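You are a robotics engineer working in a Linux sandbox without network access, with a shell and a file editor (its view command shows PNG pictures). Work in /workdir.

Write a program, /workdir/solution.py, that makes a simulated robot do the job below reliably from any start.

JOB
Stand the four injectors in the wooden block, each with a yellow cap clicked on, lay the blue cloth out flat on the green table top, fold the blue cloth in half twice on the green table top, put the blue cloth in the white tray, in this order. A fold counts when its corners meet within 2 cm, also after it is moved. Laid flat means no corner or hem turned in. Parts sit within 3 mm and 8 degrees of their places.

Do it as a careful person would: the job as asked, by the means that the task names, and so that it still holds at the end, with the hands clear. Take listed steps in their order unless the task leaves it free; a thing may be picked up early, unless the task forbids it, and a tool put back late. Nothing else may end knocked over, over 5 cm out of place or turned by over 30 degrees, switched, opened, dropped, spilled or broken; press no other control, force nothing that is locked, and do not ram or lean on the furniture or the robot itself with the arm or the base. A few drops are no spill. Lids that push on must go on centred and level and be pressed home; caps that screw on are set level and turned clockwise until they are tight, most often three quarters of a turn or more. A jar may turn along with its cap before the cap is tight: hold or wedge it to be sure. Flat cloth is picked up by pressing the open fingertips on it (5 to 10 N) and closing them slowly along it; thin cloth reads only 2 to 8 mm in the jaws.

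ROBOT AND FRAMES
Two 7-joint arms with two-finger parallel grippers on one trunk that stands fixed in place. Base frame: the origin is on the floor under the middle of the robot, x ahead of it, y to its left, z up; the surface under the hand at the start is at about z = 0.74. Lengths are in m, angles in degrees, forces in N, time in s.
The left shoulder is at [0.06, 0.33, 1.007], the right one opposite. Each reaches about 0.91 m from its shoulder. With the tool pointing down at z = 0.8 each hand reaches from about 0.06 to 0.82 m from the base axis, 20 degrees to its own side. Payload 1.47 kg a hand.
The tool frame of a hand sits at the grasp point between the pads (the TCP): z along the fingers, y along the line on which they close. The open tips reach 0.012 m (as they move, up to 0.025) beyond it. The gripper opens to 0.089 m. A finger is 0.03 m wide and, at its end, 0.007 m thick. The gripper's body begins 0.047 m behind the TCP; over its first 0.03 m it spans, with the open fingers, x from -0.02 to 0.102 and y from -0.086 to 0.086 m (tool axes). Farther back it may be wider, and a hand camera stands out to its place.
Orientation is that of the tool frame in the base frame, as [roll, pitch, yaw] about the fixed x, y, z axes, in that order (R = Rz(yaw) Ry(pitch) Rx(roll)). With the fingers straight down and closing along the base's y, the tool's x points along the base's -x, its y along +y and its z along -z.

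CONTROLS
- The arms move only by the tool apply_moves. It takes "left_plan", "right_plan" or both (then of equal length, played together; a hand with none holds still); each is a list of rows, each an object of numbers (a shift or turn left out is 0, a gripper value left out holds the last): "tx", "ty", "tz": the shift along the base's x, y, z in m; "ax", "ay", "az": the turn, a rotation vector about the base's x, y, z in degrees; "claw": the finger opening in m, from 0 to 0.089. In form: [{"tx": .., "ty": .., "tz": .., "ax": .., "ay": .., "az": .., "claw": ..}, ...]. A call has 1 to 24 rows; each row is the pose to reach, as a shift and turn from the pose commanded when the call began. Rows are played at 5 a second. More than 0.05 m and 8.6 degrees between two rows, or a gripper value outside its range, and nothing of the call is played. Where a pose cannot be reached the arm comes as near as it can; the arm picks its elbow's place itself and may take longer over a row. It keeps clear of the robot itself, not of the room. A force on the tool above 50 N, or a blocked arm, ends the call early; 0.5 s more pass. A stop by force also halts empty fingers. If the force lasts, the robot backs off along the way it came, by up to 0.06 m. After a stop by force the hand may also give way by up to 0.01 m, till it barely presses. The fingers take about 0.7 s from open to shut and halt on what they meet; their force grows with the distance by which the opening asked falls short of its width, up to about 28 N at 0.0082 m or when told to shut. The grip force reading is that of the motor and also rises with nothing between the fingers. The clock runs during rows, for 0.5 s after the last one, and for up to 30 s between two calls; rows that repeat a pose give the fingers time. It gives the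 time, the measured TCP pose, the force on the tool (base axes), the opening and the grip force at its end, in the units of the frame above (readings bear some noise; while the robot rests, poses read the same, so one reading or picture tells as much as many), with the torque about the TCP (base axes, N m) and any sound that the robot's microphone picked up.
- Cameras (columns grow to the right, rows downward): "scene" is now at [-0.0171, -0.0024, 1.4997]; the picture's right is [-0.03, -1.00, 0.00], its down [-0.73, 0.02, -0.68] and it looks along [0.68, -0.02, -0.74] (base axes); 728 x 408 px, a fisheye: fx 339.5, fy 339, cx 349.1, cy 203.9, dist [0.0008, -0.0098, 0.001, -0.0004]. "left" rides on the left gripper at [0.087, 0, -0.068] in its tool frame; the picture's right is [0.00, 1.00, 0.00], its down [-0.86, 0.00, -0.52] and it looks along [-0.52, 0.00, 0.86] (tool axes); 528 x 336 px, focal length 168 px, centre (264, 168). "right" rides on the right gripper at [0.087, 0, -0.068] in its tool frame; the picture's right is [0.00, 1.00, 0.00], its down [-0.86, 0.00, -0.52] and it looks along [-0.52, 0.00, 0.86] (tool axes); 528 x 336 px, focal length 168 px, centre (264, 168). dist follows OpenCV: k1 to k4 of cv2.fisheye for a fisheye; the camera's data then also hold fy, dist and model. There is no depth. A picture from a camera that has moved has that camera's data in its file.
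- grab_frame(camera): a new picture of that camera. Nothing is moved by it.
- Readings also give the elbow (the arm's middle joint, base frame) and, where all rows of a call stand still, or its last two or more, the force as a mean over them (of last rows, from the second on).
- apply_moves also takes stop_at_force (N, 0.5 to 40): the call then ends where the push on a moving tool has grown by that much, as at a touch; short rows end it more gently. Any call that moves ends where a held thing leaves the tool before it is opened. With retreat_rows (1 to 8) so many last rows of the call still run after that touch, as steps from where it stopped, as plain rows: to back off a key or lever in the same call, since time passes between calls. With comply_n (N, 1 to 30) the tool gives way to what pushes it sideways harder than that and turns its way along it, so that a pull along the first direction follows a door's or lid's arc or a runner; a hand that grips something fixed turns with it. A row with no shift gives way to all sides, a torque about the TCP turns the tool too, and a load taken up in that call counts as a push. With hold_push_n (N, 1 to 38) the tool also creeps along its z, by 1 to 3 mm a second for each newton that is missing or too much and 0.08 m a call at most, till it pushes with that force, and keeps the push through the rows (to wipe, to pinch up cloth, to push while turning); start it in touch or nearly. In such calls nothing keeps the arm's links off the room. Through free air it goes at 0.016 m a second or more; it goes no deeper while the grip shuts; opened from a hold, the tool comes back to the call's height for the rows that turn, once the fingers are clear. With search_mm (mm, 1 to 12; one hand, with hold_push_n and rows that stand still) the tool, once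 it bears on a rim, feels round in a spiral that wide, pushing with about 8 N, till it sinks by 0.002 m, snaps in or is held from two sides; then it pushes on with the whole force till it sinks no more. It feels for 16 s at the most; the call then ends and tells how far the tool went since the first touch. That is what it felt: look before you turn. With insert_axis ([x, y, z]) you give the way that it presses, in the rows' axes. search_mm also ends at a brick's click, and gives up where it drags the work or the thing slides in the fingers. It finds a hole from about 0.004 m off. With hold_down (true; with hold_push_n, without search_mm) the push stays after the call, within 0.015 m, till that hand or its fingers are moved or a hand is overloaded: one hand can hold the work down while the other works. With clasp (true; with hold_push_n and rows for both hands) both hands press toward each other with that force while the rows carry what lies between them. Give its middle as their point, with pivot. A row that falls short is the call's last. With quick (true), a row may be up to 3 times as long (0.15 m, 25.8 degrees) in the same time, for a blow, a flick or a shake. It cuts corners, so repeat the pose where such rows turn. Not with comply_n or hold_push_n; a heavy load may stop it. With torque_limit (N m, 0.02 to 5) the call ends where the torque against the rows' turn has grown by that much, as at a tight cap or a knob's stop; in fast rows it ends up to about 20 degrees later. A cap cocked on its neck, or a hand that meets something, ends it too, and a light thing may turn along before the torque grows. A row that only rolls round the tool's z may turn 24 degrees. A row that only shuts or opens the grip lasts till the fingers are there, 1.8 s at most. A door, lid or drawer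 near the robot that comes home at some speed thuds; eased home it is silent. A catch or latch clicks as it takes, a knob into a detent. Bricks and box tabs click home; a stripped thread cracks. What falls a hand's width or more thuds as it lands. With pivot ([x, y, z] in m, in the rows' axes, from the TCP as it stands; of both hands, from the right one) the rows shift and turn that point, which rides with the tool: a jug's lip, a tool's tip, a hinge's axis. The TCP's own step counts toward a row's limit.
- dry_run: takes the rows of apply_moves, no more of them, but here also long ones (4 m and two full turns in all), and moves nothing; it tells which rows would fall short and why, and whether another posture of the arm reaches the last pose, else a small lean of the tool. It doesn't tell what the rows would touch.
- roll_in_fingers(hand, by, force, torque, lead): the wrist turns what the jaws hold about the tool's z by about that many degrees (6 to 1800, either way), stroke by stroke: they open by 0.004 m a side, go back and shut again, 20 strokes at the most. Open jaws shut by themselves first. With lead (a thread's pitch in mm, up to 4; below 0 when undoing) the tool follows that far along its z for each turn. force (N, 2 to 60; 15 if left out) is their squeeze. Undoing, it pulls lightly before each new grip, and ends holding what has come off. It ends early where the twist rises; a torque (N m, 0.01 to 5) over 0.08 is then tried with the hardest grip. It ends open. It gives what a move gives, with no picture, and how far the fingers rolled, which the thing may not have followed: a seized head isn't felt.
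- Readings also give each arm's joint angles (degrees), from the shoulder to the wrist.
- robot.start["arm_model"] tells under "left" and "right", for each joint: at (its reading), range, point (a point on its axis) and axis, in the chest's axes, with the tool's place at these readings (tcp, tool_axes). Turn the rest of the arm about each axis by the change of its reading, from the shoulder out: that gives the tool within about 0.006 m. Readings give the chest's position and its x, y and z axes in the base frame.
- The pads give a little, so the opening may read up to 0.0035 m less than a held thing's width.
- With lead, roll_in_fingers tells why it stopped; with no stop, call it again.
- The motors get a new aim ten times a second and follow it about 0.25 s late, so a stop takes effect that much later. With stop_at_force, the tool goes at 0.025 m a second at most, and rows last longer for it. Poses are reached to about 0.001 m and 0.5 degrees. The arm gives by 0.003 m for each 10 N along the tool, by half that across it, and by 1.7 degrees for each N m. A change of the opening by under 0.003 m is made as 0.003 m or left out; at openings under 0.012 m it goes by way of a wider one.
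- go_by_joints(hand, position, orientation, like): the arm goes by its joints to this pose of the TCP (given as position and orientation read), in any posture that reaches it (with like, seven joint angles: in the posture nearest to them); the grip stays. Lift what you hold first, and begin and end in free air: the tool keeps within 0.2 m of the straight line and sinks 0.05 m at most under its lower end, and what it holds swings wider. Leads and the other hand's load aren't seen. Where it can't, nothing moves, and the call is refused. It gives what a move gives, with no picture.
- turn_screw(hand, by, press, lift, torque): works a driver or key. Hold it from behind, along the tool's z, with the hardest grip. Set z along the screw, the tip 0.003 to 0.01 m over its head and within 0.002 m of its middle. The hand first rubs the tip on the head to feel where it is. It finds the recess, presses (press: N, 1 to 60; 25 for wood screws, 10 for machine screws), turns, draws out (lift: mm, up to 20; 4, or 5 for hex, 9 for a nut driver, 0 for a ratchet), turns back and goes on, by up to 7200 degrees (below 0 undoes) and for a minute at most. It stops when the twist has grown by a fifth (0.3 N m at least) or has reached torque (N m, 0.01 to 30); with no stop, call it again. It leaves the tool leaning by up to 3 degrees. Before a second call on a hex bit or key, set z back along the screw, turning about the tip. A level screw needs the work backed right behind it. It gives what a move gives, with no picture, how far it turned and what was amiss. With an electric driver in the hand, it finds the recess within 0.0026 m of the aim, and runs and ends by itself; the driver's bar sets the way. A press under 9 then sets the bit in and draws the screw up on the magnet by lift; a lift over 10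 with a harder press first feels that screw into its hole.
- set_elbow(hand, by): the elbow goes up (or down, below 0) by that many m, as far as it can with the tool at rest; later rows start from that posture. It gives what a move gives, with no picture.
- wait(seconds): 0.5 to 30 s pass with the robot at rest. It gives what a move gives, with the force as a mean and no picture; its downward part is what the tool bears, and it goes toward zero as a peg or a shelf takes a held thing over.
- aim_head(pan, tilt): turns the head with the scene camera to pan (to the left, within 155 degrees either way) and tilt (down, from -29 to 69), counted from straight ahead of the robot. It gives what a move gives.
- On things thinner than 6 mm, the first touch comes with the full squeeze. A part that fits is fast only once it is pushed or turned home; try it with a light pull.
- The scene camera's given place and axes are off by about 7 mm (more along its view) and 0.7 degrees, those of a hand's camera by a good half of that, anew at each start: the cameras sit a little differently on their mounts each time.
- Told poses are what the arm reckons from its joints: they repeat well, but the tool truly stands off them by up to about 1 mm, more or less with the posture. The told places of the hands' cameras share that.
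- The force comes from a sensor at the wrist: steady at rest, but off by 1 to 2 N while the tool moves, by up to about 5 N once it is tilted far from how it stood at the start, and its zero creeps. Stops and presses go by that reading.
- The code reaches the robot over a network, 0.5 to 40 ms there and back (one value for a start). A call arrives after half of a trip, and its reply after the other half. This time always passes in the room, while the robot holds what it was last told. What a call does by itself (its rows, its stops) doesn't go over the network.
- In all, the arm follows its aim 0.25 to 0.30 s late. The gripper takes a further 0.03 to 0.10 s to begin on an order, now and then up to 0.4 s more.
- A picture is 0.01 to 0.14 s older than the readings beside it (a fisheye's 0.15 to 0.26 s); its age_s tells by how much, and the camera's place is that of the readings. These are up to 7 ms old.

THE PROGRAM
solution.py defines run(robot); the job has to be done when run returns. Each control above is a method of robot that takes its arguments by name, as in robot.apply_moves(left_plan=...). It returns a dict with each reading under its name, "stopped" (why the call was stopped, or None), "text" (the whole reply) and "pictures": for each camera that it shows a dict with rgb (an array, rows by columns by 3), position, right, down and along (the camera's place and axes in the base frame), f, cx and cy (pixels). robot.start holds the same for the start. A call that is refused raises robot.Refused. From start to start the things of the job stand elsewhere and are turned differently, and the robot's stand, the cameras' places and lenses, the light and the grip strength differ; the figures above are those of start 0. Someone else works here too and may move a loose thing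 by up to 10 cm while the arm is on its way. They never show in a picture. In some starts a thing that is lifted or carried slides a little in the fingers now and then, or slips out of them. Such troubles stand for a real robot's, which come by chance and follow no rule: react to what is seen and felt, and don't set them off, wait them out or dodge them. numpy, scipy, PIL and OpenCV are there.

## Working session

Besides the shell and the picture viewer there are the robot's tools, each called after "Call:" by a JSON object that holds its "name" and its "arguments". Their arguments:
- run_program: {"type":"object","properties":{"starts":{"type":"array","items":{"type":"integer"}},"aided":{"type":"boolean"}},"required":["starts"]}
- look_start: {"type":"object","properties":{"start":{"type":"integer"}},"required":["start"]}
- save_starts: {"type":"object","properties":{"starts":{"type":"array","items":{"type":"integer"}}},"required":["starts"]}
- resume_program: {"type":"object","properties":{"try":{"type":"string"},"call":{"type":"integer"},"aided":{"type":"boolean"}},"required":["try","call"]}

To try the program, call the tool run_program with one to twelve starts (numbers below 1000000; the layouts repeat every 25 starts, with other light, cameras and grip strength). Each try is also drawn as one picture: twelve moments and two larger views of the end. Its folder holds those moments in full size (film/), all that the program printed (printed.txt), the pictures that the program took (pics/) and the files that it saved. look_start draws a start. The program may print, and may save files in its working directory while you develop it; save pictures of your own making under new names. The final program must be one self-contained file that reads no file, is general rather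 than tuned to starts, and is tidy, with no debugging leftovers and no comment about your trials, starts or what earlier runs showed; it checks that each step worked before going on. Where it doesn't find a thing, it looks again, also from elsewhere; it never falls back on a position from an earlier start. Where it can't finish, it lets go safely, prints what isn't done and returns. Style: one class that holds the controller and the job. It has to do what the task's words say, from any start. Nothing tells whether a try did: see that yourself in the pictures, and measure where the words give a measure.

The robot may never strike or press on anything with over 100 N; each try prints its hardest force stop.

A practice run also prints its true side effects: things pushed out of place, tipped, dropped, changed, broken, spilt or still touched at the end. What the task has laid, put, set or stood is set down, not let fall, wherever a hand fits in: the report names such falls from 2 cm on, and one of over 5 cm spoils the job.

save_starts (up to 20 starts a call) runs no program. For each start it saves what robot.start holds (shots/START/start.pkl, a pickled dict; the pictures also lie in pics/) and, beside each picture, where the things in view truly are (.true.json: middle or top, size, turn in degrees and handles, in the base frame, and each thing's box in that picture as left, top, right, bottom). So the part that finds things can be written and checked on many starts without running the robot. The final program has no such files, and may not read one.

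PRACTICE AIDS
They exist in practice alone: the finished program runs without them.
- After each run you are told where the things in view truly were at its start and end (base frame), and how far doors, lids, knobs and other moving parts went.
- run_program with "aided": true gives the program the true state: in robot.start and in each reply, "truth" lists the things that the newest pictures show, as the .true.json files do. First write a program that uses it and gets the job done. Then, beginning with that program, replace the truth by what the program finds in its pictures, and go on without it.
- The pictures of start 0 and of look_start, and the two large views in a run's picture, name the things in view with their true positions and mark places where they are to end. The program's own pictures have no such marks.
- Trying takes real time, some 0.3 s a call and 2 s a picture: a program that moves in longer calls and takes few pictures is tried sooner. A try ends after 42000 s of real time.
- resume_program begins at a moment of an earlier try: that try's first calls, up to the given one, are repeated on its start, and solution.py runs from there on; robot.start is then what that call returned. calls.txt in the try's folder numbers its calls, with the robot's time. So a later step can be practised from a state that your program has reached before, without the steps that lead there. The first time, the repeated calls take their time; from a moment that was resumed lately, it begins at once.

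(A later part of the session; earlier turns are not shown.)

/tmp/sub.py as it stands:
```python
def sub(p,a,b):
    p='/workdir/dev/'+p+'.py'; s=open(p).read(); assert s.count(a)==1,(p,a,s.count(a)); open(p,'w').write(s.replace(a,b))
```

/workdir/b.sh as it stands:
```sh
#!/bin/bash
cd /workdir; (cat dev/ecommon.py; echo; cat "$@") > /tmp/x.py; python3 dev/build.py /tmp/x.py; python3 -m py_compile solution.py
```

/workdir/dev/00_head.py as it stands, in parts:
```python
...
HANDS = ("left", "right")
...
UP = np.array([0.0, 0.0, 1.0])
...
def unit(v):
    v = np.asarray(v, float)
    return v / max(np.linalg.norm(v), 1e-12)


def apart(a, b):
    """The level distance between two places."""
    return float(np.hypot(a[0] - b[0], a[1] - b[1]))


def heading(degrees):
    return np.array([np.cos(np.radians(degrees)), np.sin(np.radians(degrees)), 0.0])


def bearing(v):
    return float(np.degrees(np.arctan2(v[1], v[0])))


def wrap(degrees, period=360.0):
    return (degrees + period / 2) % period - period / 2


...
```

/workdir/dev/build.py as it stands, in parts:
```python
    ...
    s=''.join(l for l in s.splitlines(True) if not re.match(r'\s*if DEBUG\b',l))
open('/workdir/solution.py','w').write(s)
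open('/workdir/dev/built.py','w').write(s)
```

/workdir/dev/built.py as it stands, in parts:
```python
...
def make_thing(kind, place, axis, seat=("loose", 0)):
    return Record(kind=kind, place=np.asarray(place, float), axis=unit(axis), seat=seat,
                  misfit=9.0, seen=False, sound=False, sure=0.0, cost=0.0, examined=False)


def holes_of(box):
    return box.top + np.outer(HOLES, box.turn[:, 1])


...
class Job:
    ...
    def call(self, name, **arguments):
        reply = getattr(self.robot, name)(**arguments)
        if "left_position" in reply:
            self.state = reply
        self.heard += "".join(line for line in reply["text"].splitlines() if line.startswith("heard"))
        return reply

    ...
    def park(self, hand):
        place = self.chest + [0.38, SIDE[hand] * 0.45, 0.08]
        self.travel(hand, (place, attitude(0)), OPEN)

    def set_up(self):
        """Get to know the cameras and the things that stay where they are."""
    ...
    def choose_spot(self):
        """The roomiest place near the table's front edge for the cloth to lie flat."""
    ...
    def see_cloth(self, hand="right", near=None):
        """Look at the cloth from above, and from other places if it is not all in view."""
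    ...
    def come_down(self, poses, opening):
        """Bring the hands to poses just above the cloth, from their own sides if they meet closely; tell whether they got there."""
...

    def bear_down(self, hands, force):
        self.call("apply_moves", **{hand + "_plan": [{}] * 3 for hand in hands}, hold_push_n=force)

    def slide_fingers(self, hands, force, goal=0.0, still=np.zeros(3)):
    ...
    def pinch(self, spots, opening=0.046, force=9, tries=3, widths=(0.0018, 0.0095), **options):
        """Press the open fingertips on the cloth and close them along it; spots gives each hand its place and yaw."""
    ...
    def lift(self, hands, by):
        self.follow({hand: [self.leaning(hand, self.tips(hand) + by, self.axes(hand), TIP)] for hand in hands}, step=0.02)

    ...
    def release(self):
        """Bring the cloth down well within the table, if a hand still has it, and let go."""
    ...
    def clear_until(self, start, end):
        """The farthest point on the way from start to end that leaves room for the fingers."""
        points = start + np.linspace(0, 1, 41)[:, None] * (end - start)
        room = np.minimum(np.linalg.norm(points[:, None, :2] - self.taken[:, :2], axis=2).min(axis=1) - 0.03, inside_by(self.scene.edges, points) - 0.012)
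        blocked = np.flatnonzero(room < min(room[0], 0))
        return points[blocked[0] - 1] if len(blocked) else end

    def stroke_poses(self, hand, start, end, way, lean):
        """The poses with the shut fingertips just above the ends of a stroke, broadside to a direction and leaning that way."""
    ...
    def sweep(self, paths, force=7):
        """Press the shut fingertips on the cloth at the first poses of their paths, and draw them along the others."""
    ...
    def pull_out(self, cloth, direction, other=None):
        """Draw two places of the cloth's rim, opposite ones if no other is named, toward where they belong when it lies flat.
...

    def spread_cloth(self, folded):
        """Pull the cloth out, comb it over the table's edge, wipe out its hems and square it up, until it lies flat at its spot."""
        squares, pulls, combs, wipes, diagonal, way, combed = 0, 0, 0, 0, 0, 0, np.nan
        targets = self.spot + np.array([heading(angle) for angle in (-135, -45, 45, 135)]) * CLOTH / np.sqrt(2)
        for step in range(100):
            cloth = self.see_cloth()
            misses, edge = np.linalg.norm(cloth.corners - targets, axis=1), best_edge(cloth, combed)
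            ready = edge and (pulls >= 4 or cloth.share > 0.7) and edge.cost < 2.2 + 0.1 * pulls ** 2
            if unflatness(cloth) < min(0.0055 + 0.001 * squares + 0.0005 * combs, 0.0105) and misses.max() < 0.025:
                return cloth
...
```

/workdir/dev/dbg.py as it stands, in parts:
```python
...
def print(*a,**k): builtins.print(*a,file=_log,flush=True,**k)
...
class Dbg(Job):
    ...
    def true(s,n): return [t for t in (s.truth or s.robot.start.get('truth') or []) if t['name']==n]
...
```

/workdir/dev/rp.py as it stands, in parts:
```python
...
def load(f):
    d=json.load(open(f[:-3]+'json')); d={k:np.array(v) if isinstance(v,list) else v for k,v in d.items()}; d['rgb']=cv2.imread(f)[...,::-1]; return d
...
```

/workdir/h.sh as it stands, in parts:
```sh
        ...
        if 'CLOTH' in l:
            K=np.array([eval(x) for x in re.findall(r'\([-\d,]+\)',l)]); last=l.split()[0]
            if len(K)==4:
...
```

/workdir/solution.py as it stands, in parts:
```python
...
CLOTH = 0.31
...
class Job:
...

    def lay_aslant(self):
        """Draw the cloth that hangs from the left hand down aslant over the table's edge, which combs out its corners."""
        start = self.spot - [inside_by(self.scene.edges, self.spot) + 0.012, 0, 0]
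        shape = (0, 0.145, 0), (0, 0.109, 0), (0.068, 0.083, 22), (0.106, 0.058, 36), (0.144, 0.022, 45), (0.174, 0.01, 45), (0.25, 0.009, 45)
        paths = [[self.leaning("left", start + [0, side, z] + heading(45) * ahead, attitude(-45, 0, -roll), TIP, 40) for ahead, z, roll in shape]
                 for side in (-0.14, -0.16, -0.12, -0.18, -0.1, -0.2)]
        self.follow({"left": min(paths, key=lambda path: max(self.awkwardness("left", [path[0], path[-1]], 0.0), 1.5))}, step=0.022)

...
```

View /workdir/pics/m.png

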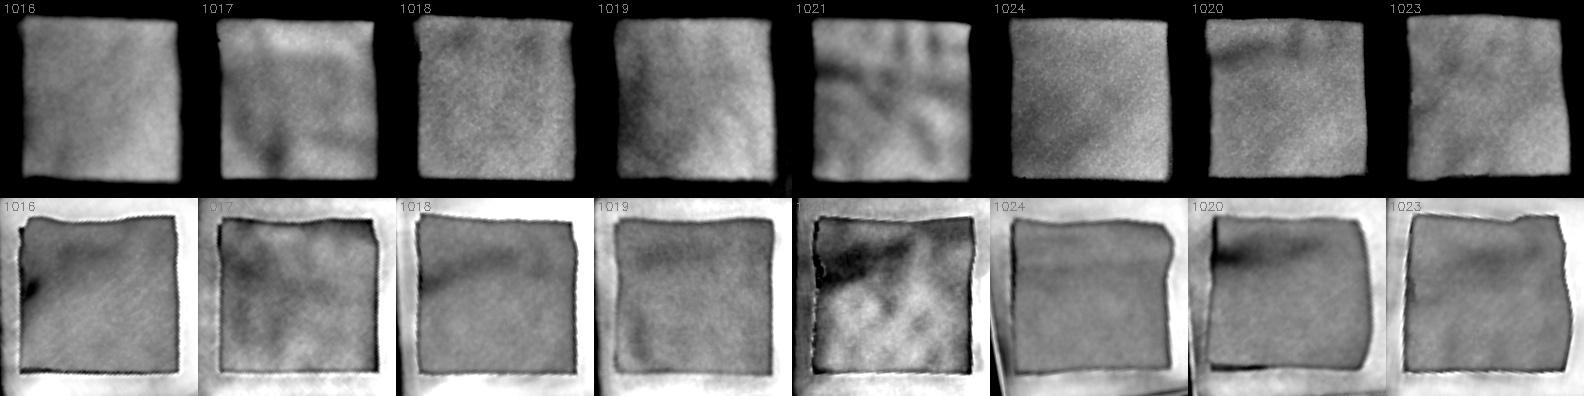

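```bash
cd /workdir && timeout 40 python3 - <<'E'
import glob,re,os,numpy as np
res=[]
for f in sorted(glob.glob('runs/1[3-6]*/log.txt')):
    run=int(f.split('/')[1].split('_')[0])
    if 'def lay_aslant' not in open(f.replace('log.txt','solution.py')).read(): continue
    L=[l for l in open(f).read().split('\n') if 'TEXT' not in l]; armed=False; m1=0; loop=''
    for i,(a,b) in enumerate(zip(L,L[1:])):
        if 'mis1' in a: m1=float(a.split()[1])*1e3
        if ' loop ' in a: armed=True; loop=a.split('loop')[1][3:45]
        m=re.match(r'#(\d+) \d+s CLOTH ([\d.]+) [\d.]+ ([\d.]+) S(\d+)',a); k=re.match(r'\s+mis2 ([\d.]+)',b)
        if m and k and armed:
            armed=False
            cl=next((l.split('close ')[1] for l in L[i:i+7] if ' close ' in l),'')
            K=np.array([eval(x) for x in re.findall(r'\([-\d,]+\)',a)]); K=K[np.argsort(K[:,2],kind='stable')]
            res.append((round(float(k[1])*1e3,1),float(m[2]),int(m[4]),f.split('/')[1].replace('_start','/'),round(m1),cl,''.join('(%d,%d)'%tuple(q[:2]-K[0,:2]) for q in K[1:]) if int(m[4])>19 else ''))
for r in sorted(res):
    if r[0]<16.6: print(*r)
print(len(res))
E
```

```text
5.2 0.268 10 147/307 7  
5.5 0.271 10 150/312 7  
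5.6 0.267 14 157/311 5 n0 s0 a0 wr0.09 fl1 
5.7 0.268 13 157/314 5 n13 s0 a9 wr0.16 fl1 
5.9 0.271 12 157/312 7 n9 s0 a9 wr0.23 fl1 
6.2 0.27 14 160/17 6 n12 s9 a9 wr0.26 fl1 
6.4 0.267 12 157/255 6 n0 s0 a9 wr0.11 fl1 
6.5 0.269 21 147/311 6  (-16,-10)(-20,-7)(-19,-3)
6.5 0.271 9 150/303 6  
6.5 0.273 19 157/256 7 n0 s0 a0 wr0.15 fl1 
6.6 0.272 14 147/312 6  
6.7 0.271 12 147/314 6  
7.5 0.273 13 157/308 5 n0 s0 a0 wr0.24 fl1 
7.8 0.271 12 150/311 5  
8.0 0.268 19 147/303 7  
8.0 0.274 10 150/256 7  
8.1 0.268 11 150/252 7  
8.1 0.27 18 157/303 5 n10 s0 a9 wr0.12 fl1 
8.1 0.272 13 147/300 6  
8.3 0.276 13 157/307 18 n0 s9 a0 wr0.16 fl1 
8.4 0.272 16 160/338 7 n0 s9 a9 wr0.13 fl1 
8.4 0.272 53 157/252 12 n0 s9 a0 wr0.36 fl1 (37,-25)(-6,0)(-5,7)
8.7 0.273 46 147/252 9  (-2,-12)(1,-15)(26,-35)
8.8 0.269 16 147/308 8  
9.0 0.264 33 160/22 18 n0 s0 a0 wr0.28 fl1 (26,-14)(-3,-2)(-2,2)
9.0 0.272 15 157/300 4 n13 s0 a9 wr0.35 fl1 
10.3 0.276 39 147/306 7  (-7,13)(23,-7)(-8,17)
10.8 0.262 20 150/300 7  (-8,14)(-7,18)(-5,16)
10.8 0.272 19 150/307 7  
10.8 0.272 26 157/306 7 n19 s20 a11 wr0.24 fl1 (-2,-7)(-2,-11)(8,10)
11.0 0.272 34 160/329 5 n12 s0 a32 wr0.17 fl0 (1,-13)(4,-19)(22,-26)
12.0 0.274 25 160/326 4 n9 s0 a20 wr0.24 fl1 (-3,-10)(5,-14)(14,-19)
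12.2 0.269 18 160/333 5 n15 s9 a13 wr0.30 fl1 
12.4 0.271 22 150/308 7  (-10,-11)(-9,-20)(-7,-6)
14.8 0.261 48 150/255 6  (1,-7)(-2,-4)(35,-26)
15.4 0.275 33 150/306 12  (9,-32)(8,-28)(15,-15)
16.3 0.264 45 157/251 10 n14 s20 a17 wr0.17 fl1 (34,-30)(6,-13)(14,8)
16.5 0.271 25 150/314 6  (3,-25)(3,-18)(19,-14)
41
```

```bash
cd /workdir && ls -l --time-style=+%T runs/161_start45/{solution.py,st77.pkl,st192.pkl,film.png} runs/162_start326/{solution.py,st6.pkl,st38.pkl,film.png} runs/163_start20/{solution.py,st18.pkl,st78.pkl,film.png} runs/160_start326/{solution.py,st73.pkl,st202.pkl} runs/164_start1022/{solution.py,pics/489_right.png,pics/1205_right.png,pics/2870_right.png} | awk '{print $6,$7}'; python3 - <<'E'
import pickle,cv2,numpy as np
ims=[]
for S,a,b in (('1015',926,1370),('1022',731,1205)):
    out,I=pickle.load(open('/tmp/seq%s.pkl'%S,'rb'))
    for o,im in zip(out,I):
        if a<=o[0]<=b: im=im[:198,:198].copy(); cv2.putText(im,str(o[0]),(3,12),0,.4,(0,255,255),1); ims.append(im)
    while len(ims)%9: ims.append(ims[0]*0)
cv2.imwrite('/workdir/pics/m.png',np.vstack([np.hstack(ims[i:i+9]) for i in range(0,len(ims),9)]))
E
```

```text
19:09:38 runs/160_start326/solution.py
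19:24:38 runs/160_start326/st202.pkl
19:11:03 runs/160_start326/st73.pkl
00:00:00 runs/161_start45/film.png
20:36:16 runs/161_start45/solution.py
20:40:40 runs/161_start45/st192.pkl
20:37:33 runs/161_start45/st77.pkl
00:00:00 runs/162_start326/film.png
20:41:11 runs/162_start326/solution.py
20:53:22 runs/162_start326/st38.pkl
20:52:22 runs/162_start326/st6.pkl
00:00:00 runs/163_start20/film.png
21:05:27 runs/163_start20/solution.py
21:07:56 runs/163_start20/st18.pkl
21:09:29 runs/163_start20/st78.pkl
00:00:00 runs/164_start1022/pics/1205_right.png
00:00:00 runs/164_start1022/pics/2870_right.png
00:00:00 runs/164_start1022/pics/489_right.png
21:13:00 runs/164_start1022/solution.py
```

View /workdir/pics/m.png

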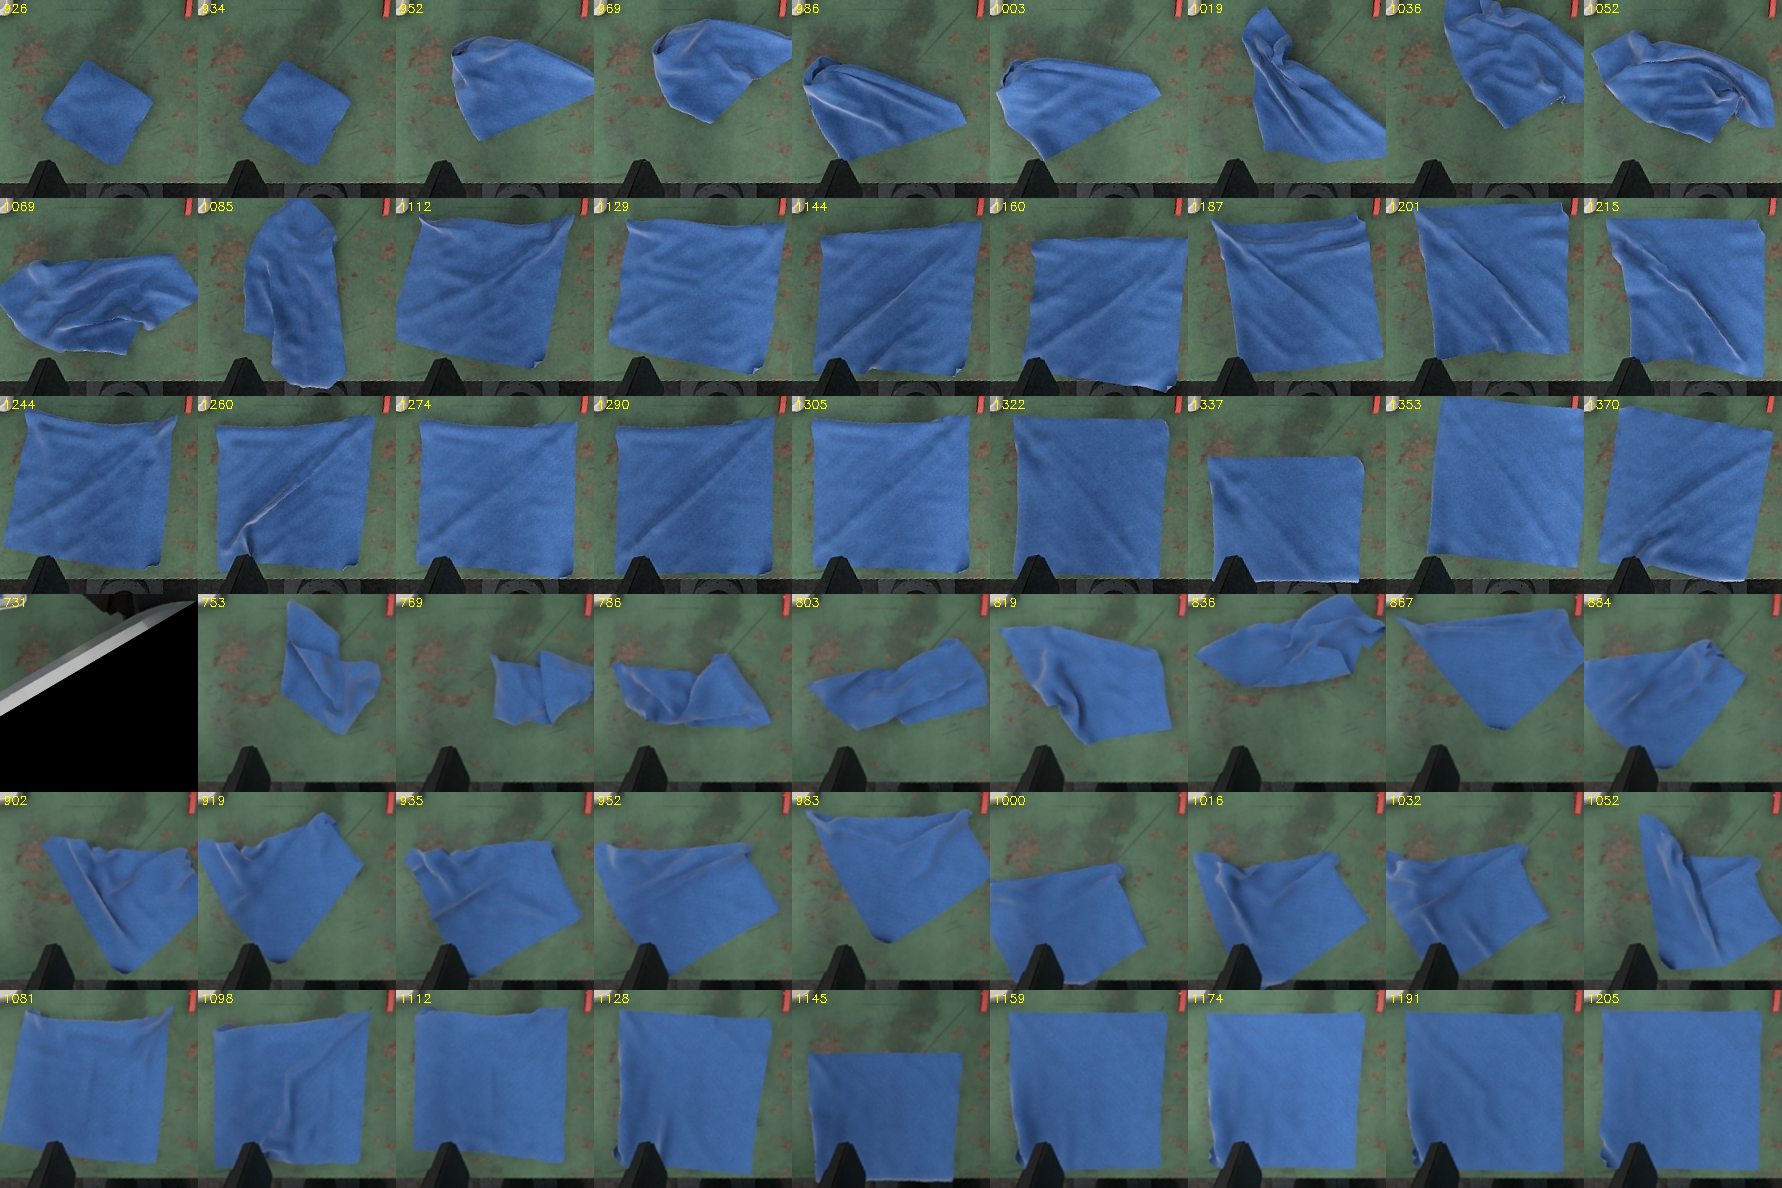

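```bash
cd /workdir && python3 - <<'E'
exec(open('/tmp/sub.py').read())
sub('14_cloth','''    def bear_down(self, hands, force):
        self.call("apply_moves", **{hand + "_plan": [{}] * 3 for hand in hands}, hold_push_n=force)
''','''    def bear_down(self, hands, force, **options):
        self.call("apply_moves", **{hand + "_plan": [{}] * 3 for hand in hands}, hold_push_n=force, **options)
''')
sub('14_cloth','''    def spread_cloth(self, folded):
''','''    def iron_corner(self, cloth, force, skew):
        """Hold the cloth down with one hand, and wipe out over its most turned-in corner with the other, so far off the diagonal."""
        corner = cloth.frame[np.argmax(np.linalg.norm(cloth.corners - cloth.frame, axis=1))]
        way = heading(bearing(corner - cloth.middle) + skew)
        wiper, holder = HANDS[::1 if way[1] > 0 else -1]
        anchor, start = corner - way * 0.27, corner - way * 0.065
        if self.come_down({holder: self.stroke_poses(holder, anchor, anchor, -way, 12)[0]}, 0.0):
            self.bear_down([holder], 20, hold_down=True)
            self.sweep({wiper: self.stroke_poses(wiper, start, self.clear_until(start, corner + way * 0.03), way, 12)}, force)
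            self.lift([holder], UP * 0.07)

    def spread_cloth(self, folded):
''')
E
cat > dev/e63.py <<'E'
def run(robot):
    j=Dbg(robot); j.limit=1500; j.until=T0+1290; rng=np.random.default_rng(START)
    def look(tag):
        j.release(); c=j.see_cloth(); d=np.linalg.norm(c.corners-c.frame,axis=1)
        K=np.array(j.true('blue cloth')[0]['own_corners']); k=[K[np.argmin(np.linalg.norm(K-f,axis=1))] for f in c.frame]
        print('> #%d %s sh%.2f'%(j.n,tag,c.share),*['%d/%d/z%d'%(a*1e3,apart(q,f)*1e3,(q[2]-.74)*1e3+.5) for a,q,f in zip(d,k,c.frame)]); return c,d
    try:
        j.set_up()
        j.scene.things=[make_thing('injector',h+UP*0.005,UP,(n,i)) for n in ('block','rack') for i,h in enumerate(holes_of(j.scene.boxes[n]))]
        j.scene.heaps=[]; j.park('left'); j.choose_spot()
        g=globals(); U=g['unflatness']; g['unflatness']=lambda c: U(c)-0.008
        c=j.spread_cloth(False)
        while True:
            tag='crimp'
            for turn in rng.choice([[90,0],[45,-45],[90,45],[0,90]]):
                depth=rng.uniform(0.012,0.024)+0.008*(len(tag)>5); tag+=' %d@%d'%(turn,depth*1e3)
                sp={h:(c.frame[i]+unit(c.middle-c.frame[i])*(depth+0.004),wrap(bearing(c.middle-c.frame[i])+turn,180)) for h,i in (('right',0),('left',3))}
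                j.pinch(sp,0.036,9,tries=1,widths=(0.5,1))
            c,d=look(tag)
            if d.max()>0.0115:
                j.pull_out(c,45+90*(np.argmax(d)%2)); c,d=look('pull')
            for force,skew in ((4,0),(8,15),(2,-15),(8,0),(5,20),(5,-20)):
                if d.max()>0.0115:
                    j.iron_corner(c,force,skew); c,d=look('iron %d %d @%d'%(force,skew,np.argmax(d)))
    except Exception:
        import traceback; print('>>',traceback.format_exc()[-120:].split('\n')[-2])
    print('DONE',j.n)
    if START==18: raise RuntimeError('experiment build, not a final program')
E
./b.sh dev/e63.py; grep -n "def wrap" -A3 dev/00_head.py
```

```text
52:def wrap(degrees, period=360.0):
53-    return (degrees + period / 2) % period - period / 2
54-
55-
```

Call:
{"name": "run_program", "arguments": {"starts": [17,18,19,22,326,1,1017,1018,1019,1022], "aided": true}}

```text
start 17: the program ran to its end; ended at 846 s after 368 calls; force stops 0; side effects: wiper is still touched; picture: runs/165_start17/film.png
truly, at the start (base frame, m): tested injector middle [0.57, 0.294, 0.802], turned -90.0 degrees; tested injector middle [0.57, 0.248, 0.802], turned -90.0 degrees; tested injector middle [0.57, 0.202, 0.802], turned -90.0 degrees; tested injector middle [0.528, 0.256, 0.765], turned 95.0 degrees; yellow dust cap middle [0.375, 0.318, 0.759], turned 11.0 degrees; yellow dust cap middle [0.367, 0.082, 0.747], turned -13.0 degrees; yellow dust cap middle [0.566, 0.08, 0.747], turned 144.0 degrees; yellow dust cap middle [0.347, 0.252, 0.759], turned -19.0 degrees; blue cloth middle [0.437, -0.484, 0.763], its own corners [[0.527, -0.428, 0.741], [0.483, -0.536, 0.741], [0.387, -0.487, 0.741], [0.478, -0.394, 0.744]], 22% lying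 open; green table top top [0.67, 0.04, 0.74], turned -90.0 degrees; cloth tray top [0.764, 0.182, 0.744], turned -100.0 degrees; carrying block middle [0.472, 0.225, 0.777], turned -90.0 degrees; injector board middle [0.48, 0.225, 0.77], turned -90.0 degrees; red peg middle [0.685, -0.305, 0.746], turned -4.0 degrees; orange t-shirt middle [0.463, 0.505, 0.783], its own corners (two of the hem, then the upper outer ends) [[0.344, 0.505, 0.749], [0.502, 0.521, 0.745], [0.364, 0.39, 0.756], [0.385, 0.586, 0.749]], the middle of its top edge [0.591, 0.434, 0.746], 14% lying open; white tray middle [0.764, 0.182, 0.751], turned -100.0 degrees
truly, at the end (base frame, m): tested injector middle [0.57, 0.294, 0.802], turned -90.0 degrees; tested injector middle [0.57, 0.248, 0.802], turned -90.0 degrees; tested injector middle [0.57, 0.202, 0.802], turned -90.0 degrees; tested injector middle [0.528, 0.256, 0.765], turned 95.0 degrees; yellow dust cap middle [0.375, 0.318, 0.759], turned 11.0 degrees; yellow dust cap middle [0.367, 0.082, 0.747], turned -13.0 degrees; yellow dust cap middle [0.566, 0.08, 0.747], turned 144.0 degrees; yellow dust cap middle [0.347, 0.252, 0.759], turned -19.0 degrees; blue cloth middle [0.587, -0.207, 0.75], its own corners [[0.665, -0.062, 0.745], [0.698, -0.284, 0.741], [0.436, -0.265, 0.741], [0.641, -0.117, 0.748]], 43% lying open; green table top top [0.67, 0.04, 0.74], turned -90.0 degrees; cloth tray top [0.764, 0.182, 0.744], turned -100.0 degrees; red peg middle [0.686, -0.306, 0.746], turned -1.0 degrees; yellow peg middle [0.686, -0.355, 0.746], turned 5.0 degrees; carrying block middle [0.472, 0.225, 0.777], turned -90.0 degrees; injector board middle [0.48, 0.225, 0.77], turned -90.0 degrees; white tray middle [0.764, 0.182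, 0.751], turned -100.0 degrees

start 18: the program crashed; ended at 998 s after 428 calls; force stops 1, the hardest at 62 N; side effects: wiper is still touched; picture: runs/165_start18/film.png
truly, at the start (base frame, m): tested injector middle [0.482, 0.404, 0.764], turned -4.0 degrees; tested injector middle [0.52, 0.348, 0.802], turned -90.0 degrees; tested injector middle [0.351, 0.279, 0.765], turned 116.0 degrees; tested injector middle [0.294, 0.332, 0.763], turned 37.0 degrees; yellow dust cap middle [0.479, 0.332, 0.759], turned -125.0 degrees; yellow dust cap middle [0.51, 0.189, 0.747], turned -176.0 degrees; yellow dust cap middle [0.311, 0.395, 0.759], turned 147.0 degrees; yellow dust cap middle [0.339, 0.355, 0.759], turned -19.0 degrees; blue cloth middle [0.406, -0.295, 0.758], its own corners [[0.519, -0.241, 0.741], [0.48, -0.333, 0.741], [0.316, -0.336, 0.741], [0.388, -0.217, 0.774]], 26% lying open; green table top top [0.62, 0.14, 0.74], turned -90.0 degrees; cloth tray top [0.72, 0.264, 0.744], turned -89.0 degrees; carrying block middle [0.422, 0.325, 0.777], turned -90.0 degrees; injector board middle [0.43, 0.325, 0.77], turned -90.0 degrees; red peg middle [0.635, -0.205, 0.746], turned -4.0 degrees
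truly, at the end (base frame, m): tested injector middle [0.482, 0.404, 0.764], turned -4.0 degrees; tested injector middle [0.52, 0.348, 0.802], turned -90.0 degrees; tested injector middle [0.351, 0.279, 0.765], turned 116.0 degrees; tested injector middle [0.294, 0.332, 0.763], turned 37.0 degrees; yellow dust cap middle [0.479, 0.332, 0.759], turned -125.0 degrees; yellow dust cap middle [0.51, 0.189, 0.747], turned -176.0 degrees; yellow dust cap middle [0.311, 0.395, 0.759], turned 147.0 degrees; yellow dust cap middle [0.339, 0.355, 0.759], turned -19.0 degrees; blue cloth middle [0.474, 0.002, 0.745], its own corners [[0.6, 0.154, 0.762], [0.597, -0.153, 0.741], [0.289, -0.109, 0.741], [0.372, 0.142, 0.741]], 77% lying open; green table top top [0.62, 0.14, 0.74], turned -90.0 degrees; cloth tray top [0.72, 0.264, 0.744], turned -89.0 degrees; carrying block middle [0.422, 0.325, 0.777], turned -90.0 degrees; injector board middle [0.43, 0.325, 0.77], turned -90.0 degrees; red peg middle [0.646, -0.207, 0.746], turned -2.0 degrees; white tray middle [0.72, 0.264, 0.751], turned -89.0 degrees; yellow peg middle [0.635, -0.255, 0.746], turned 5.0 degrees
Traceback (most recent call last):
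  File "solution.py", line 2493, in run
    if START==18: raise RuntimeError('experiment build, not a final program')
                  ^^^^^^^^^^^^^^^^^^^^^^^^^^^^^^^^^^^^^^^^^^^^^^^^^^^^^^^^^^^
RuntimeError: experiment build, not a final program

start 19: the program ran to its end; ended at 998 s after 428 calls; force stops 2, the hardest at 70 N; side effects: none; picture: runs/165_start19/film.png
truly, at the start (base frame, m): tested injector middle [0.264, 0.386, 0.765], turned 0.0 degrees; tested injector middle [0.47, 0.398, 0.802], turned -90.0 degrees; tested injector middle [0.47, 0.352, 0.802], turned -90.0 degrees; tested injector middle [0.47, 0.306, 0.802], turned -90.0 degrees; yellow dust cap middle [0.256, 0.238, 0.747], turned -76.0 degrees; yellow dust cap middle [0.305, 0.348, 0.759], turned 160.0 degrees; yellow dust cap middle [0.288, 0.239, 0.747], turned -155.0 degrees; yellow dust cap middle [0.284, 0.434, 0.759], turned -99.0 degrees; blue cloth middle [0.359, -0.25, 0.76], its own corners [[0.474, -0.234, 0.748], [0.407, -0.297, 0.741], [0.292, -0.257, 0.741], [0.403, -0.195, 0.768]], 24% lying open; green table top top [0.57, 0.19, 0.74], turned -90.0 degrees; cloth tray top [0.659, 0.349, 0.744], turned -91.0 degrees; carrying block middle [0.372, 0.375, 0.777], turned -90.0 degrees; injector board middle [0.38, 0.375, 0.77], turned -90.0 degrees; white tray middle [0.659, 0.349, 0.751], turned -91.0 degrees; red peg middle [0.585, -0.155, 0.746], turned -4.0 degrees; yellow peg middle [0.585, -0.205, 0.746], turned 5.0 degrees
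truly, at the end (base frame, m): tested injector middle [0.264, 0.386, 0.765], turned 0.0 degrees; tested injector middle [0.47, 0.398, 0.802], turned -90.0 degrees; tested injector middle [0.47, 0.352, 0.802], turned -90.0 degrees; tested injector middle [0.47, 0.306, 0.802], turned -90.0 degrees; yellow dust cap middle [0.256, 0.238, 0.747], turned -76.0 degrees; yellow dust cap middle [0.305, 0.348, 0.759], turned 160.0 degrees; yellow dust cap middle [0.288, 0.239, 0.747], turned -155.0 degrees; yellow dust cap middle [0.284, 0.434, 0.759], turned -99.0 degrees; blue cloth middle [0.383, 0.029, 0.744], its own corners [[0.545, 0.171, 0.741], [0.418, -0.013, 0.75], [0.248, -0.142, 0.746], [0.229, 0.172, 0.741]], 83% lying open; green table top top [0.57, 0.19, 0.74], turned -90.0 degrees; cloth tray top [0.659, 0.349, 0.744], turned -91.0 degrees; carrying block middle [0.372, 0.375, 0.777], turned -90.0 degrees; injector board middle [0.38, 0.375, 0.77], turned -90.0 degrees; orange t-shirt middle [0.363, 0.655, 0.783], its own corners (two of the hem, then the upper outer ends) [[0.244, 0.655, 0.749], [0.402, 0.671, 0.745], [0.264, 0.539, 0.756], [0.286, 0.736, 0.749]], the middle of its top edge [0.491, 0.584, 0.746], 14% lying open; laundry tray middle [0.37, 0.647, 0.762], turned -90.0 degrees

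start 22: the program ran to its end; ended at 1010 s after 427 calls; force stops 0; side effects: none; picture: runs/165_start22/film.png
truly, at the start (base frame, m): tested injector middle [0.57, 0.444, 0.802], turned -90.0 degrees; tested injector middle [0.416, 0.391, 0.765], turned 71.0 degrees; tested injector middle [0.57, 0.352, 0.802], turned -90.0 degrees; tested injector middle [0.559, 0.271, 0.785], turned 125.0 degrees; yellow dust cap middle [0.381, 0.301, 0.759], turned 99.0 degrees; yellow dust cap middle [0.336, 0.363, 0.747], turned 149.0 degrees; yellow dust cap middle [0.385, 0.352, 0.759], turned -90.0 degrees; yellow dust cap middle [0.526, 0.38, 0.759], turned 42.0 degrees; blue cloth middle [0.446, -0.315, 0.76], its own corners [[0.548, -0.247, 0.741], [0.501, -0.353, 0.741], [0.358, -0.32, 0.741], [0.474, -0.23, 0.749]], 23% lying open; green table top top [0.67, 0.19, 0.74], turned -90.0 degrees; cloth tray top [0.772, 0.311, 0.744], turned -80.0 degrees; carrying block middle [0.472, 0.375, 0.777], turned -90.0 degrees; injector board middle [0.48, 0.375, 0.77], turned -90.0 degrees; orange t-shirt middle [0.463, 0.655, 0.783], its own corners (two of the hem, then the upper outer ends) [[0.344, 0.655, 0.749], [0.502, 0.671, 0.745], [0.364, 0.54, 0.756], [0.385, 0.736, 0.749]], the middle of its top edge [0.591, 0.584, 0.746], 14% lying open; laundry tray middle [0.47, 0.647, 0.762], turned -90.0 degrees; white tray middle [0.772, 0.311, 0.751], turned -80.0 degrees
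truly, at the end (base frame, m): tested injector middle [0.57, 0.444, 0.802], turned -90.0 degrees; tested injector middle [0.416, 0.391, 0.765], turned 71.0 degrees; tested injector middle [0.57, 0.352, 0.802], turned -90.0 degrees; tested injector middle [0.559, 0.271, 0.785], turned 125.0 degrees; yellow dust cap middle [0.381, 0.301, 0.759], turned 99.0 degrees; yellow dust cap middle [0.336, 0.363, 0.747], turned 149.0 degrees; yellow dust cap middle [0.385, 0.352, 0.759], turned -90.0 degrees; yellow dust cap middle [0.526, 0.38, 0.759], turned 42.0 degrees; blue cloth middle [0.49, 0.027, 0.741], its own corners [[0.339, -0.122, 0.747], [0.336, 0.177, 0.752], [0.642, 0.185, 0.741], [0.65, -0.131, 0.741]], 100% lying open; green table top top [0.67, 0.19, 0.74], turned -90.0 degrees; cloth tray top [0.772, 0.311, 0.744], turned -80.0 degrees; red peg middle [0.685, -0.155, 0.746], turned -4.0 degrees; carrying block middle [0.472, 0.375, 0.777], turned -90.0 degrees; yellow peg middle [0.685, -0.205, 0.746], turned 5.0 degrees; injector board middle [0.48, 0.375, 0.77], turned -90.0 degrees; white tray middle [0.772, 0.311, 0.751], turned -80.0 degrees

start 326: the program ran to its end; ended at 911 s after 396 calls; force stops 0; side effects: none; picture: runs/165_start326/film.png
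truly, at the start (base frame, m): tested injector middle [0.57, 0.344, 0.802], turned -90.0 degrees; tested injector middle [0.57, 0.298, 0.802], turned -90.0 degrees; tested injector middle [0.57, 0.252, 0.802], turned -90.0 degrees; tested injector middle [0.57, 0.206, 0.802], turned -90.0 degrees; yellow dust cap middle [0.528, 0.278, 0.759], turned -95.0 degrees; yellow dust cap middle [0.524, 0.373, 0.759], turned 161.0 degrees; yellow dust cap middle [0.529, 0.33, 0.759], turned 143.0 degrees; yellow dust cap middle [0.407, 0.355, 0.759], turned 63.0 degrees; blue cloth middle [0.413, -0.366, 0.757], its own corners [[0.519, -0.292, 0.741], [0.479, -0.402, 0.741], [0.343, -0.378, 0.741], [0.331, -0.284, 0.741]], 29% lying open; green table top top [0.67, 0.09, 0.74], turned -90.0 degrees; cloth tray top [0.74, 0.275, 0.744], turned -90.0 degrees; carrying block middle [0.472, 0.275, 0.777], turned -90.0 degrees; injector board middle [0.48, 0.275, 0.77], turned -90.0 degrees; red peg middle [0.685, -0.255, 0.746], turned -4.0 degrees; orange t-shirt middle [0.463, 0.555, 0.783], its own corners (two of the hem, then the upper outer ends) [[0.344, 0.555, 0.749], [0.502, 0.571, 0.745], [0.364, 0.44, 0.756], [0.385, 0.636, 0.749]], the middle of its top edge [0.591, 0.484, 0.746], 14% lying open; yellow peg middle [0.685, -0.305, 0.746], turned 5.0 degrees
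truly, at the end (base frame, m): tested injector middle [0.57, 0.344, 0.802], turned -90.0 degrees; tested injector middle [0.57, 0.298, 0.802], turned -90.0 degrees; tested injector middle [0.57, 0.252, 0.802], turned -90.0 degrees; tested injector middle [0.57, 0.206, 0.802], turned -90.0 degrees; yellow dust cap middle [0.528, 0.278, 0.759], turned -95.0 degrees; yellow dust cap middle [0.524, 0.373, 0.759], turned 161.0 degrees; yellow dust cap middle [0.529, 0.33, 0.759], turned 143.0 degrees; yellow dust cap middle [0.407, 0.355, 0.759], turned 63.0 degrees; blue cloth middle [0.517, -0.056, 0.744], its own corners [[0.663, 0.108, 0.741], [0.647, -0.205, 0.742], [0.337, -0.193, 0.741], [0.422, 0.097, 0.744]], 80% lying open; green table top top [0.67, 0.09, 0.74], turned -90.0 degrees; cloth tray top [0.74, 0.275, 0.744], turned -90.0 degrees; orange t-shirt middle [0.463, 0.555, 0.783], its own corners (two of the hem, then the upper outer ends) [[0.344, 0.555, 0.749], [0.502, 0.571, 0.745], [0.364, 0.44, 0.756], [0.385, 0.636, 0.749]], the middle of its top edge [0.591, 0.484, 0.746], 14% lying open; laundry tray middle [0.47, 0.547, 0.762], turned -90.0 degrees; carrying block middle [0.472, 0.275, 0.777], turned -90.0 degrees; red peg middle [0.685, -0.26, 0.746], turned 4.0 degrees; injector board middle [0.48, 0.275, 0.77], turned -90.0 degrees

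start 1: the program ran to its end; ended at 973 s after 411 calls; force stops 0; side effects: wiper is still touched; picture: runs/165_start1/film.png
truly, at the start (base frame, m): tested injector middle [0.57, 0.344, 0.802], turned -90.0 degrees; tested injector middle [0.57, 0.298, 0.802], turned -90.0 degrees; tested injector middle [0.57, 0.252, 0.802], turned -90.0 degrees; tested injector middle [0.57, 0.206, 0.802], turned -90.0 degrees; yellow dust cap middle [0.528, 0.278, 0.759], turned -95.0 degrees; yellow dust cap middle [0.524, 0.373, 0.759], turned 161.0 degrees; yellow dust cap middle [0.529, 0.33, 0.759], turned 143.0 degrees; yellow dust cap middle [0.407, 0.355, 0.759], turned 63.0 degrees; blue cloth middle [0.413, -0.366, 0.757], its own corners [[0.519, -0.292, 0.741], [0.479, -0.402, 0.741], [0.343, -0.378, 0.741], [0.331, -0.284, 0.741]], 29% lying open; green table top top [0.67, 0.09, 0.74], turned -90.0 degrees; cloth tray top [0.74, 0.275, 0.744], turned -90.0 degrees; carrying block middle [0.472, 0.275, 0.777], turned -90.0 degrees; injector board middle [0.48, 0.275, 0.77], turned -90.0 degrees; red peg middle [0.685, -0.255, 0.746], turned -4.0 degrees; orange t-shirt middle [0.463, 0.555, 0.783], its own corners (two of the hem, then the upper outer ends) [[0.344, 0.555, 0.749], [0.502, 0.571, 0.745], [0.364, 0.44, 0.756], [0.385, 0.636, 0.749]], the middle of its top edge [0.591, 0.484, 0.746], 14% lying open; yellow peg middle [0.685, -0.305, 0.746], turned 5.0 degrees
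truly, at the end (base frame, m): tested injector middle [0.57, 0.344, 0.802], turned -90.0 degrees; tested injector middle [0.57, 0.298, 0.802], turned -90.0 degrees; tested injector middle [0.57, 0.252, 0.802], turned -90.0 degrees; tested injector middle [0.57, 0.206, 0.802], turned -90.0 degrees; yellow dust cap middle [0.528, 0.278, 0.759], turned -95.0 degrees; yellow dust cap middle [0.524, 0.373, 0.759], turned 161.0 degrees; yellow dust cap middle [0.529, 0.33, 0.759], turned 143.0 degrees; yellow dust cap middle [0.407, 0.355, 0.759], turned 63.0 degrees; blue cloth middle [0.549, -0.084, 0.745], its own corners [[0.67, 0.079, 0.741], [0.678, -0.237, 0.741], [0.425, -0.14, 0.752], [0.368, -0.003, 0.741]], 72% lying open; green table top top [0.67, 0.09, 0.74], turned -90.0 degrees; cloth tray top [0.74, 0.275, 0.744], turned -90.0 degrees; red peg middle [0.685, -0.255, 0.746], turned -4.0 degrees; yellow peg middle [0.685, -0.305, 0.746], turned 5.0 degrees; peg tin middle [0.795, -0.275, 0.755], turned 0.0 degrees; white tray middle [0.74, 0.275, 0.751], turned -90.0 degrees; injector board middle [0.48, 0.275, 0.77], turned -90.0 degrees

start 1017: the program ran to its end; ended at 897 s after 379 calls; force stops 0; side effects: wiper is still touched; picture: runs/165_start1017/film.png
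truly, at the start (base frame, m): tested injector middle [0.57, 0.294, 0.802], turned -90.0 degrees; tested injector middle [0.57, 0.248, 0.802], turned -90.0 degrees; tested injector middle [0.57, 0.202, 0.802], turned -90.0 degrees; tested injector middle [0.528, 0.256, 0.765], turned 95.0 degrees; yellow dust cap middle [0.375, 0.318, 0.759], turned 11.0 degrees; yellow dust cap middle [0.368, 0.081, 0.747], turned -13.0 degrees; yellow dust cap middle [0.566, 0.08, 0.747], turned 144.0 degrees; yellow dust cap middle [0.347, 0.252, 0.759], turned -19.0 degrees; blue cloth middle [0.437, -0.485, 0.763], its own corners [[0.526, -0.428, 0.741], [0.483, -0.536, 0.741], [0.387, -0.487, 0.741], [0.478, -0.394, 0.744]], 22% lying open; green table top top [0.67, 0.04, 0.74], turned -90.0 degrees; cloth tray top [0.764, 0.182, 0.744], turned -100.0 degrees; carrying block middle [0.472, 0.225, 0.777], turned -90.0 degrees; injector board middle [0.48, 0.225, 0.77], turned -90.0 degrees
truly, at the end (base frame, m):

start 1018: the program ran to its end; ended at 982 s after 426 calls; force stops 0; side effects: wiper is still touched; picture: runs/165_start1018/film.png
truly, at the start (base frame, m): tested injector middle [0.481, 0.404, 0.764], turned -4.0 degrees; tested injector middle [0.52, 0.348, 0.802], turned -90.0 degrees; tested injector middle [0.351, 0.279, 0.765], turned 116.0 degrees; tested injector middle [0.294, 0.332, 0.763], turned 37.0 degrees; yellow dust cap middle [0.479, 0.332, 0.759], turned -125.0 degrees; yellow dust cap middle [0.51, 0.189, 0.747], turned -176.0 degrees; yellow dust cap middle [0.311, 0.395, 0.759], turned 147.0 degrees; yellow dust cap middle [0.339, 0.355, 0.759], turned -19.0 degrees; blue cloth middle [0.406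, -0.295, 0.758], its own corners [[0.519, -0.241, 0.741], [0.48, -0.333, 0.741], [0.317, -0.336, 0.741], [0.389, -0.217, 0.774]], 26% lying open; green table top top [0.62, 0.14, 0.74], turned -90.0 degrees; cloth tray top [0.72, 0.264, 0.744], turned -89.0 degrees; red peg middle [0.635, -0.205, 0.746], turned -4.0 degrees; carrying block middle [0.422, 0.325, 0.777], turned -90.0 degrees; yellow peg middle [0.635, -0.255, 0.746], turned 5.0 degrees; injector board middle [0.43, 0.325, 0.77], turned -90.0 degrees; peg tin middle [0.745, -0.225, 0.755], turned 0.0 degrees
truly, at the end (base frame, m): tested injector middle [0.481, 0.404, 0.764], turned -4.0 degrees; tested injector middle [0.52, 0.348, 0.802], turned -90.0 degrees; tested injector middle [0.351, 0.279, 0.765], turned 116.0 degrees; tested injector middle [0.294, 0.332, 0.763], turned 37.0 degrees; yellow dust cap middle [0.479, 0.332, 0.759], turned -125.0 degrees; yellow dust cap middle [0.51, 0.189, 0.747], turned -176.0 degrees; yellow dust cap middle [0.311, 0.395, 0.759], turned 147.0 degrees; yellow dust cap middle [0.339, 0.355, 0.759], turned -19.0 degrees; blue cloth middle [0.44, -0.027, 0.742], its own corners [[0.604, 0.133, 0.741], [0.592, -0.181, 0.741], [0.278, -0.184, 0.741], [0.291, 0.128, 0.741]], 99% lying open; green table top top [0.62, 0.14, 0.74], turned -90.0 degrees; cloth tray top [0.72, 0.264, 0.744], turned -89.0 degrees; white tray middle [0.72, 0.264, 0.751], turned -89.0 degrees; injector board middle [0.43, 0.325, 0.77], turned -90.0 degrees; carrying block middle [0.422, 0.325, 0.777], turned -90.0 degrees; red peg middle [0.635, -0.205, 0.746], turned -4.0 degrees; yellow peg middle [0.635, -0.255, 0.746], turned 5.0 degrees

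start 1019: the program ran to its end; ended at 953 s after 412 calls; force stops 0; side effects: none; picture: runs/165_start1019/film.png
truly, at the start (base frame, m): tested injector middle [0.264, 0.386, 0.765], turned 0.0 degrees; tested injector middle [0.47, 0.398, 0.802], turned -90.0 degrees; tested injector middle [0.47, 0.352, 0.802], turned -90.0 degrees; tested injector middle [0.47, 0.306, 0.802], turned -90.0 degrees; yellow dust cap middle [0.256, 0.238, 0.747], turned -76.0 degrees; yellow dust cap middle [0.305, 0.348, 0.759], turned 160.0 degrees; yellow dust cap middle [0.288, 0.239, 0.747], turned -155.0 degrees; yellow dust cap middle [0.284, 0.434, 0.759], turned -99.0 degrees; blue cloth middle [0.359, -0.25, 0.76], its own corners [[0.474, -0.234, 0.748], [0.407, -0.297, 0.741], [0.292, -0.257, 0.741], [0.403, -0.195, 0.768]], 24% lying open; green table top top [0.57, 0.19, 0.74], turned -90.0 degrees; cloth tray top [0.659, 0.349, 0.744], turned -91.0 degrees; carrying block middle [0.372, 0.375, 0.777], turned -90.0 degrees; injector board middle [0.38, 0.375, 0.77], turned -90.0 degrees; red peg middle [0.585, -0.155, 0.746], turned -4.0 degrees; yellow peg middle [0.585, -0.205, 0.746], turned 5.0 degrees; white tray middle [0.659, 0.349, 0.751], turned -91.0 degrees
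truly, at the end (base frame, m): tested injector middle [0.264, 0.386, 0.765], turned 0.0 degrees; tested injector middle [0.47, 0.398, 0.802], turned -90.0 degrees; tested injector middle [0.47, 0.352, 0.802], turned -90.0 degrees; tested injector middle [0.47, 0.306, 0.802], turned -90.0 degrees; yellow dust cap middle [0.256, 0.238, 0.747], turned -76.0 degrees; yellow dust cap middle [0.305, 0.348, 0.759], turned 160.0 degrees; yellow dust cap middle [0.288, 0.239, 0.747], turned -155.0 degrees; yellow dust cap middle [0.284, 0.434, 0.759], turned -99.0 degrees; blue cloth middle [0.477, -0.05, 0.751], its own corners [[0.308, -0.075, 0.741], [0.455, -0.08, 0.772], [0.561, 0.089, 0.755], [0.59, -0.124, 0.741]], 47% lying open; green table top top [0.57, 0.19, 0.74], turned -90.0 degrees; cloth tray top [0.659, 0.349, 0.744], turned -91.0 degrees; carrying block middle [0.372, 0.375, 0.777], turned -90.0 degrees; injector board middle [0.38, 0.375, 0.77], turned -90.0 degrees; orange t-shirt middle [0.363, 0.655, 0.783], its own corners (two of the hem, then the upper outer ends) [[0.244, 0.655, 0.749], [0.402, 0.671, 0.745], [0.264, 0.539, 0.756], [0.286, 0.736, 0.749]], the middle of its top edge [0.491, 0.584, 0.746], 14% lying open; laundry tray middle [0.37, 0.647, 0.762], turned -90.0 degrees; red peg middle [0.585, -0.157, 0.746], turned -1.0 degrees

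start 1022: the program ran to its end; ended at 912 s after 397 calls; force stops 0; side effects: wiper is still touched; picture: runs/165_start1022/film.png
truly, at the start (base frame, m): tested injector middle [0.57, 0.444, 0.802], turned -90.0 degrees; tested injector middle [0.416, 0.391, 0.765], turned 71.0 degrees; tested injector middle [0.57, 0.352, 0.802], turned -90.0 degrees; tested injector middle [0.559, 0.271, 0.785], turned 125.0 degrees; yellow dust cap middle [0.381, 0.301, 0.759], turned 99.0 degrees; yellow dust cap middle [0.336, 0.363, 0.747], turned 149.0 degrees; yellow dust cap middle [0.385, 0.352, 0.759], turned -90.0 degrees; yellow dust cap middle [0.526, 0.38, 0.759], turned 42.0 degrees; blue cloth middle [0.446, -0.315, 0.76], its own corners [[0.548, -0.247, 0.741], [0.501, -0.353, 0.741], [0.358, -0.32, 0.741], [0.474, -0.23, 0.749]], 23% lying open; green table top top [0.67, 0.19, 0.74], turned -90.0 degrees; cloth tray top [0.772, 0.311, 0.744], turned -80.0 degrees; carrying block middle [0.472, 0.375, 0.777], turned -90.0 degrees; injector board middle [0.48, 0.375, 0.77], turned -90.0 degrees; red peg middle [0.685, -0.155, 0.746], turned -4.0 degrees
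truly, at the end (base frame, m): tested injector middle [0.57, 0.444, 0.802], turned -90.0 degrees; tested injector middle [0.416, 0.391, 0.765], turned 71.0 degrees; tested injector middle [0.57, 0.352, 0.802], turned -90.0 degrees; tested injector middle [0.559, 0.271, 0.785], turned 125.0 degrees; yellow dust cap middle [0.381, 0.301, 0.759], turned 99.0 degrees; yellow dust cap middle [0.336, 0.363, 0.747], turned 149.0 degrees; yellow dust cap middle [0.385, 0.352, 0.759], turned -90.0 degrees; yellow dust cap middle [0.526, 0.38, 0.759], turned 42.0 degrees; blue cloth middle [0.499, 0.027, 0.743], its own corners [[0.657, 0.178, 0.748], [0.637, -0.129, 0.741], [0.353, -0.131, 0.746], [0.345, 0.175, 0.741]], 90% lying open; green table top top [0.67, 0.19, 0.74], turned -90.0 degrees; cloth tray top [0.772, 0.311, 0.744], turned -80.0 degrees; red peg middle [0.685, -0.155, 0.746], turned -4.0 degrees; yellow peg middle [0.685, -0.205, 0.746], turned 5.0 degrees; peg tin middle [0.795, -0.175, 0.755], turned 0.0 degrees; carrying block middle [0.472, 0.375, 0.777], turned -90.0 degrees; injector board middle [0.48, 0.375, 0.77], turned -90.0 degrees
```

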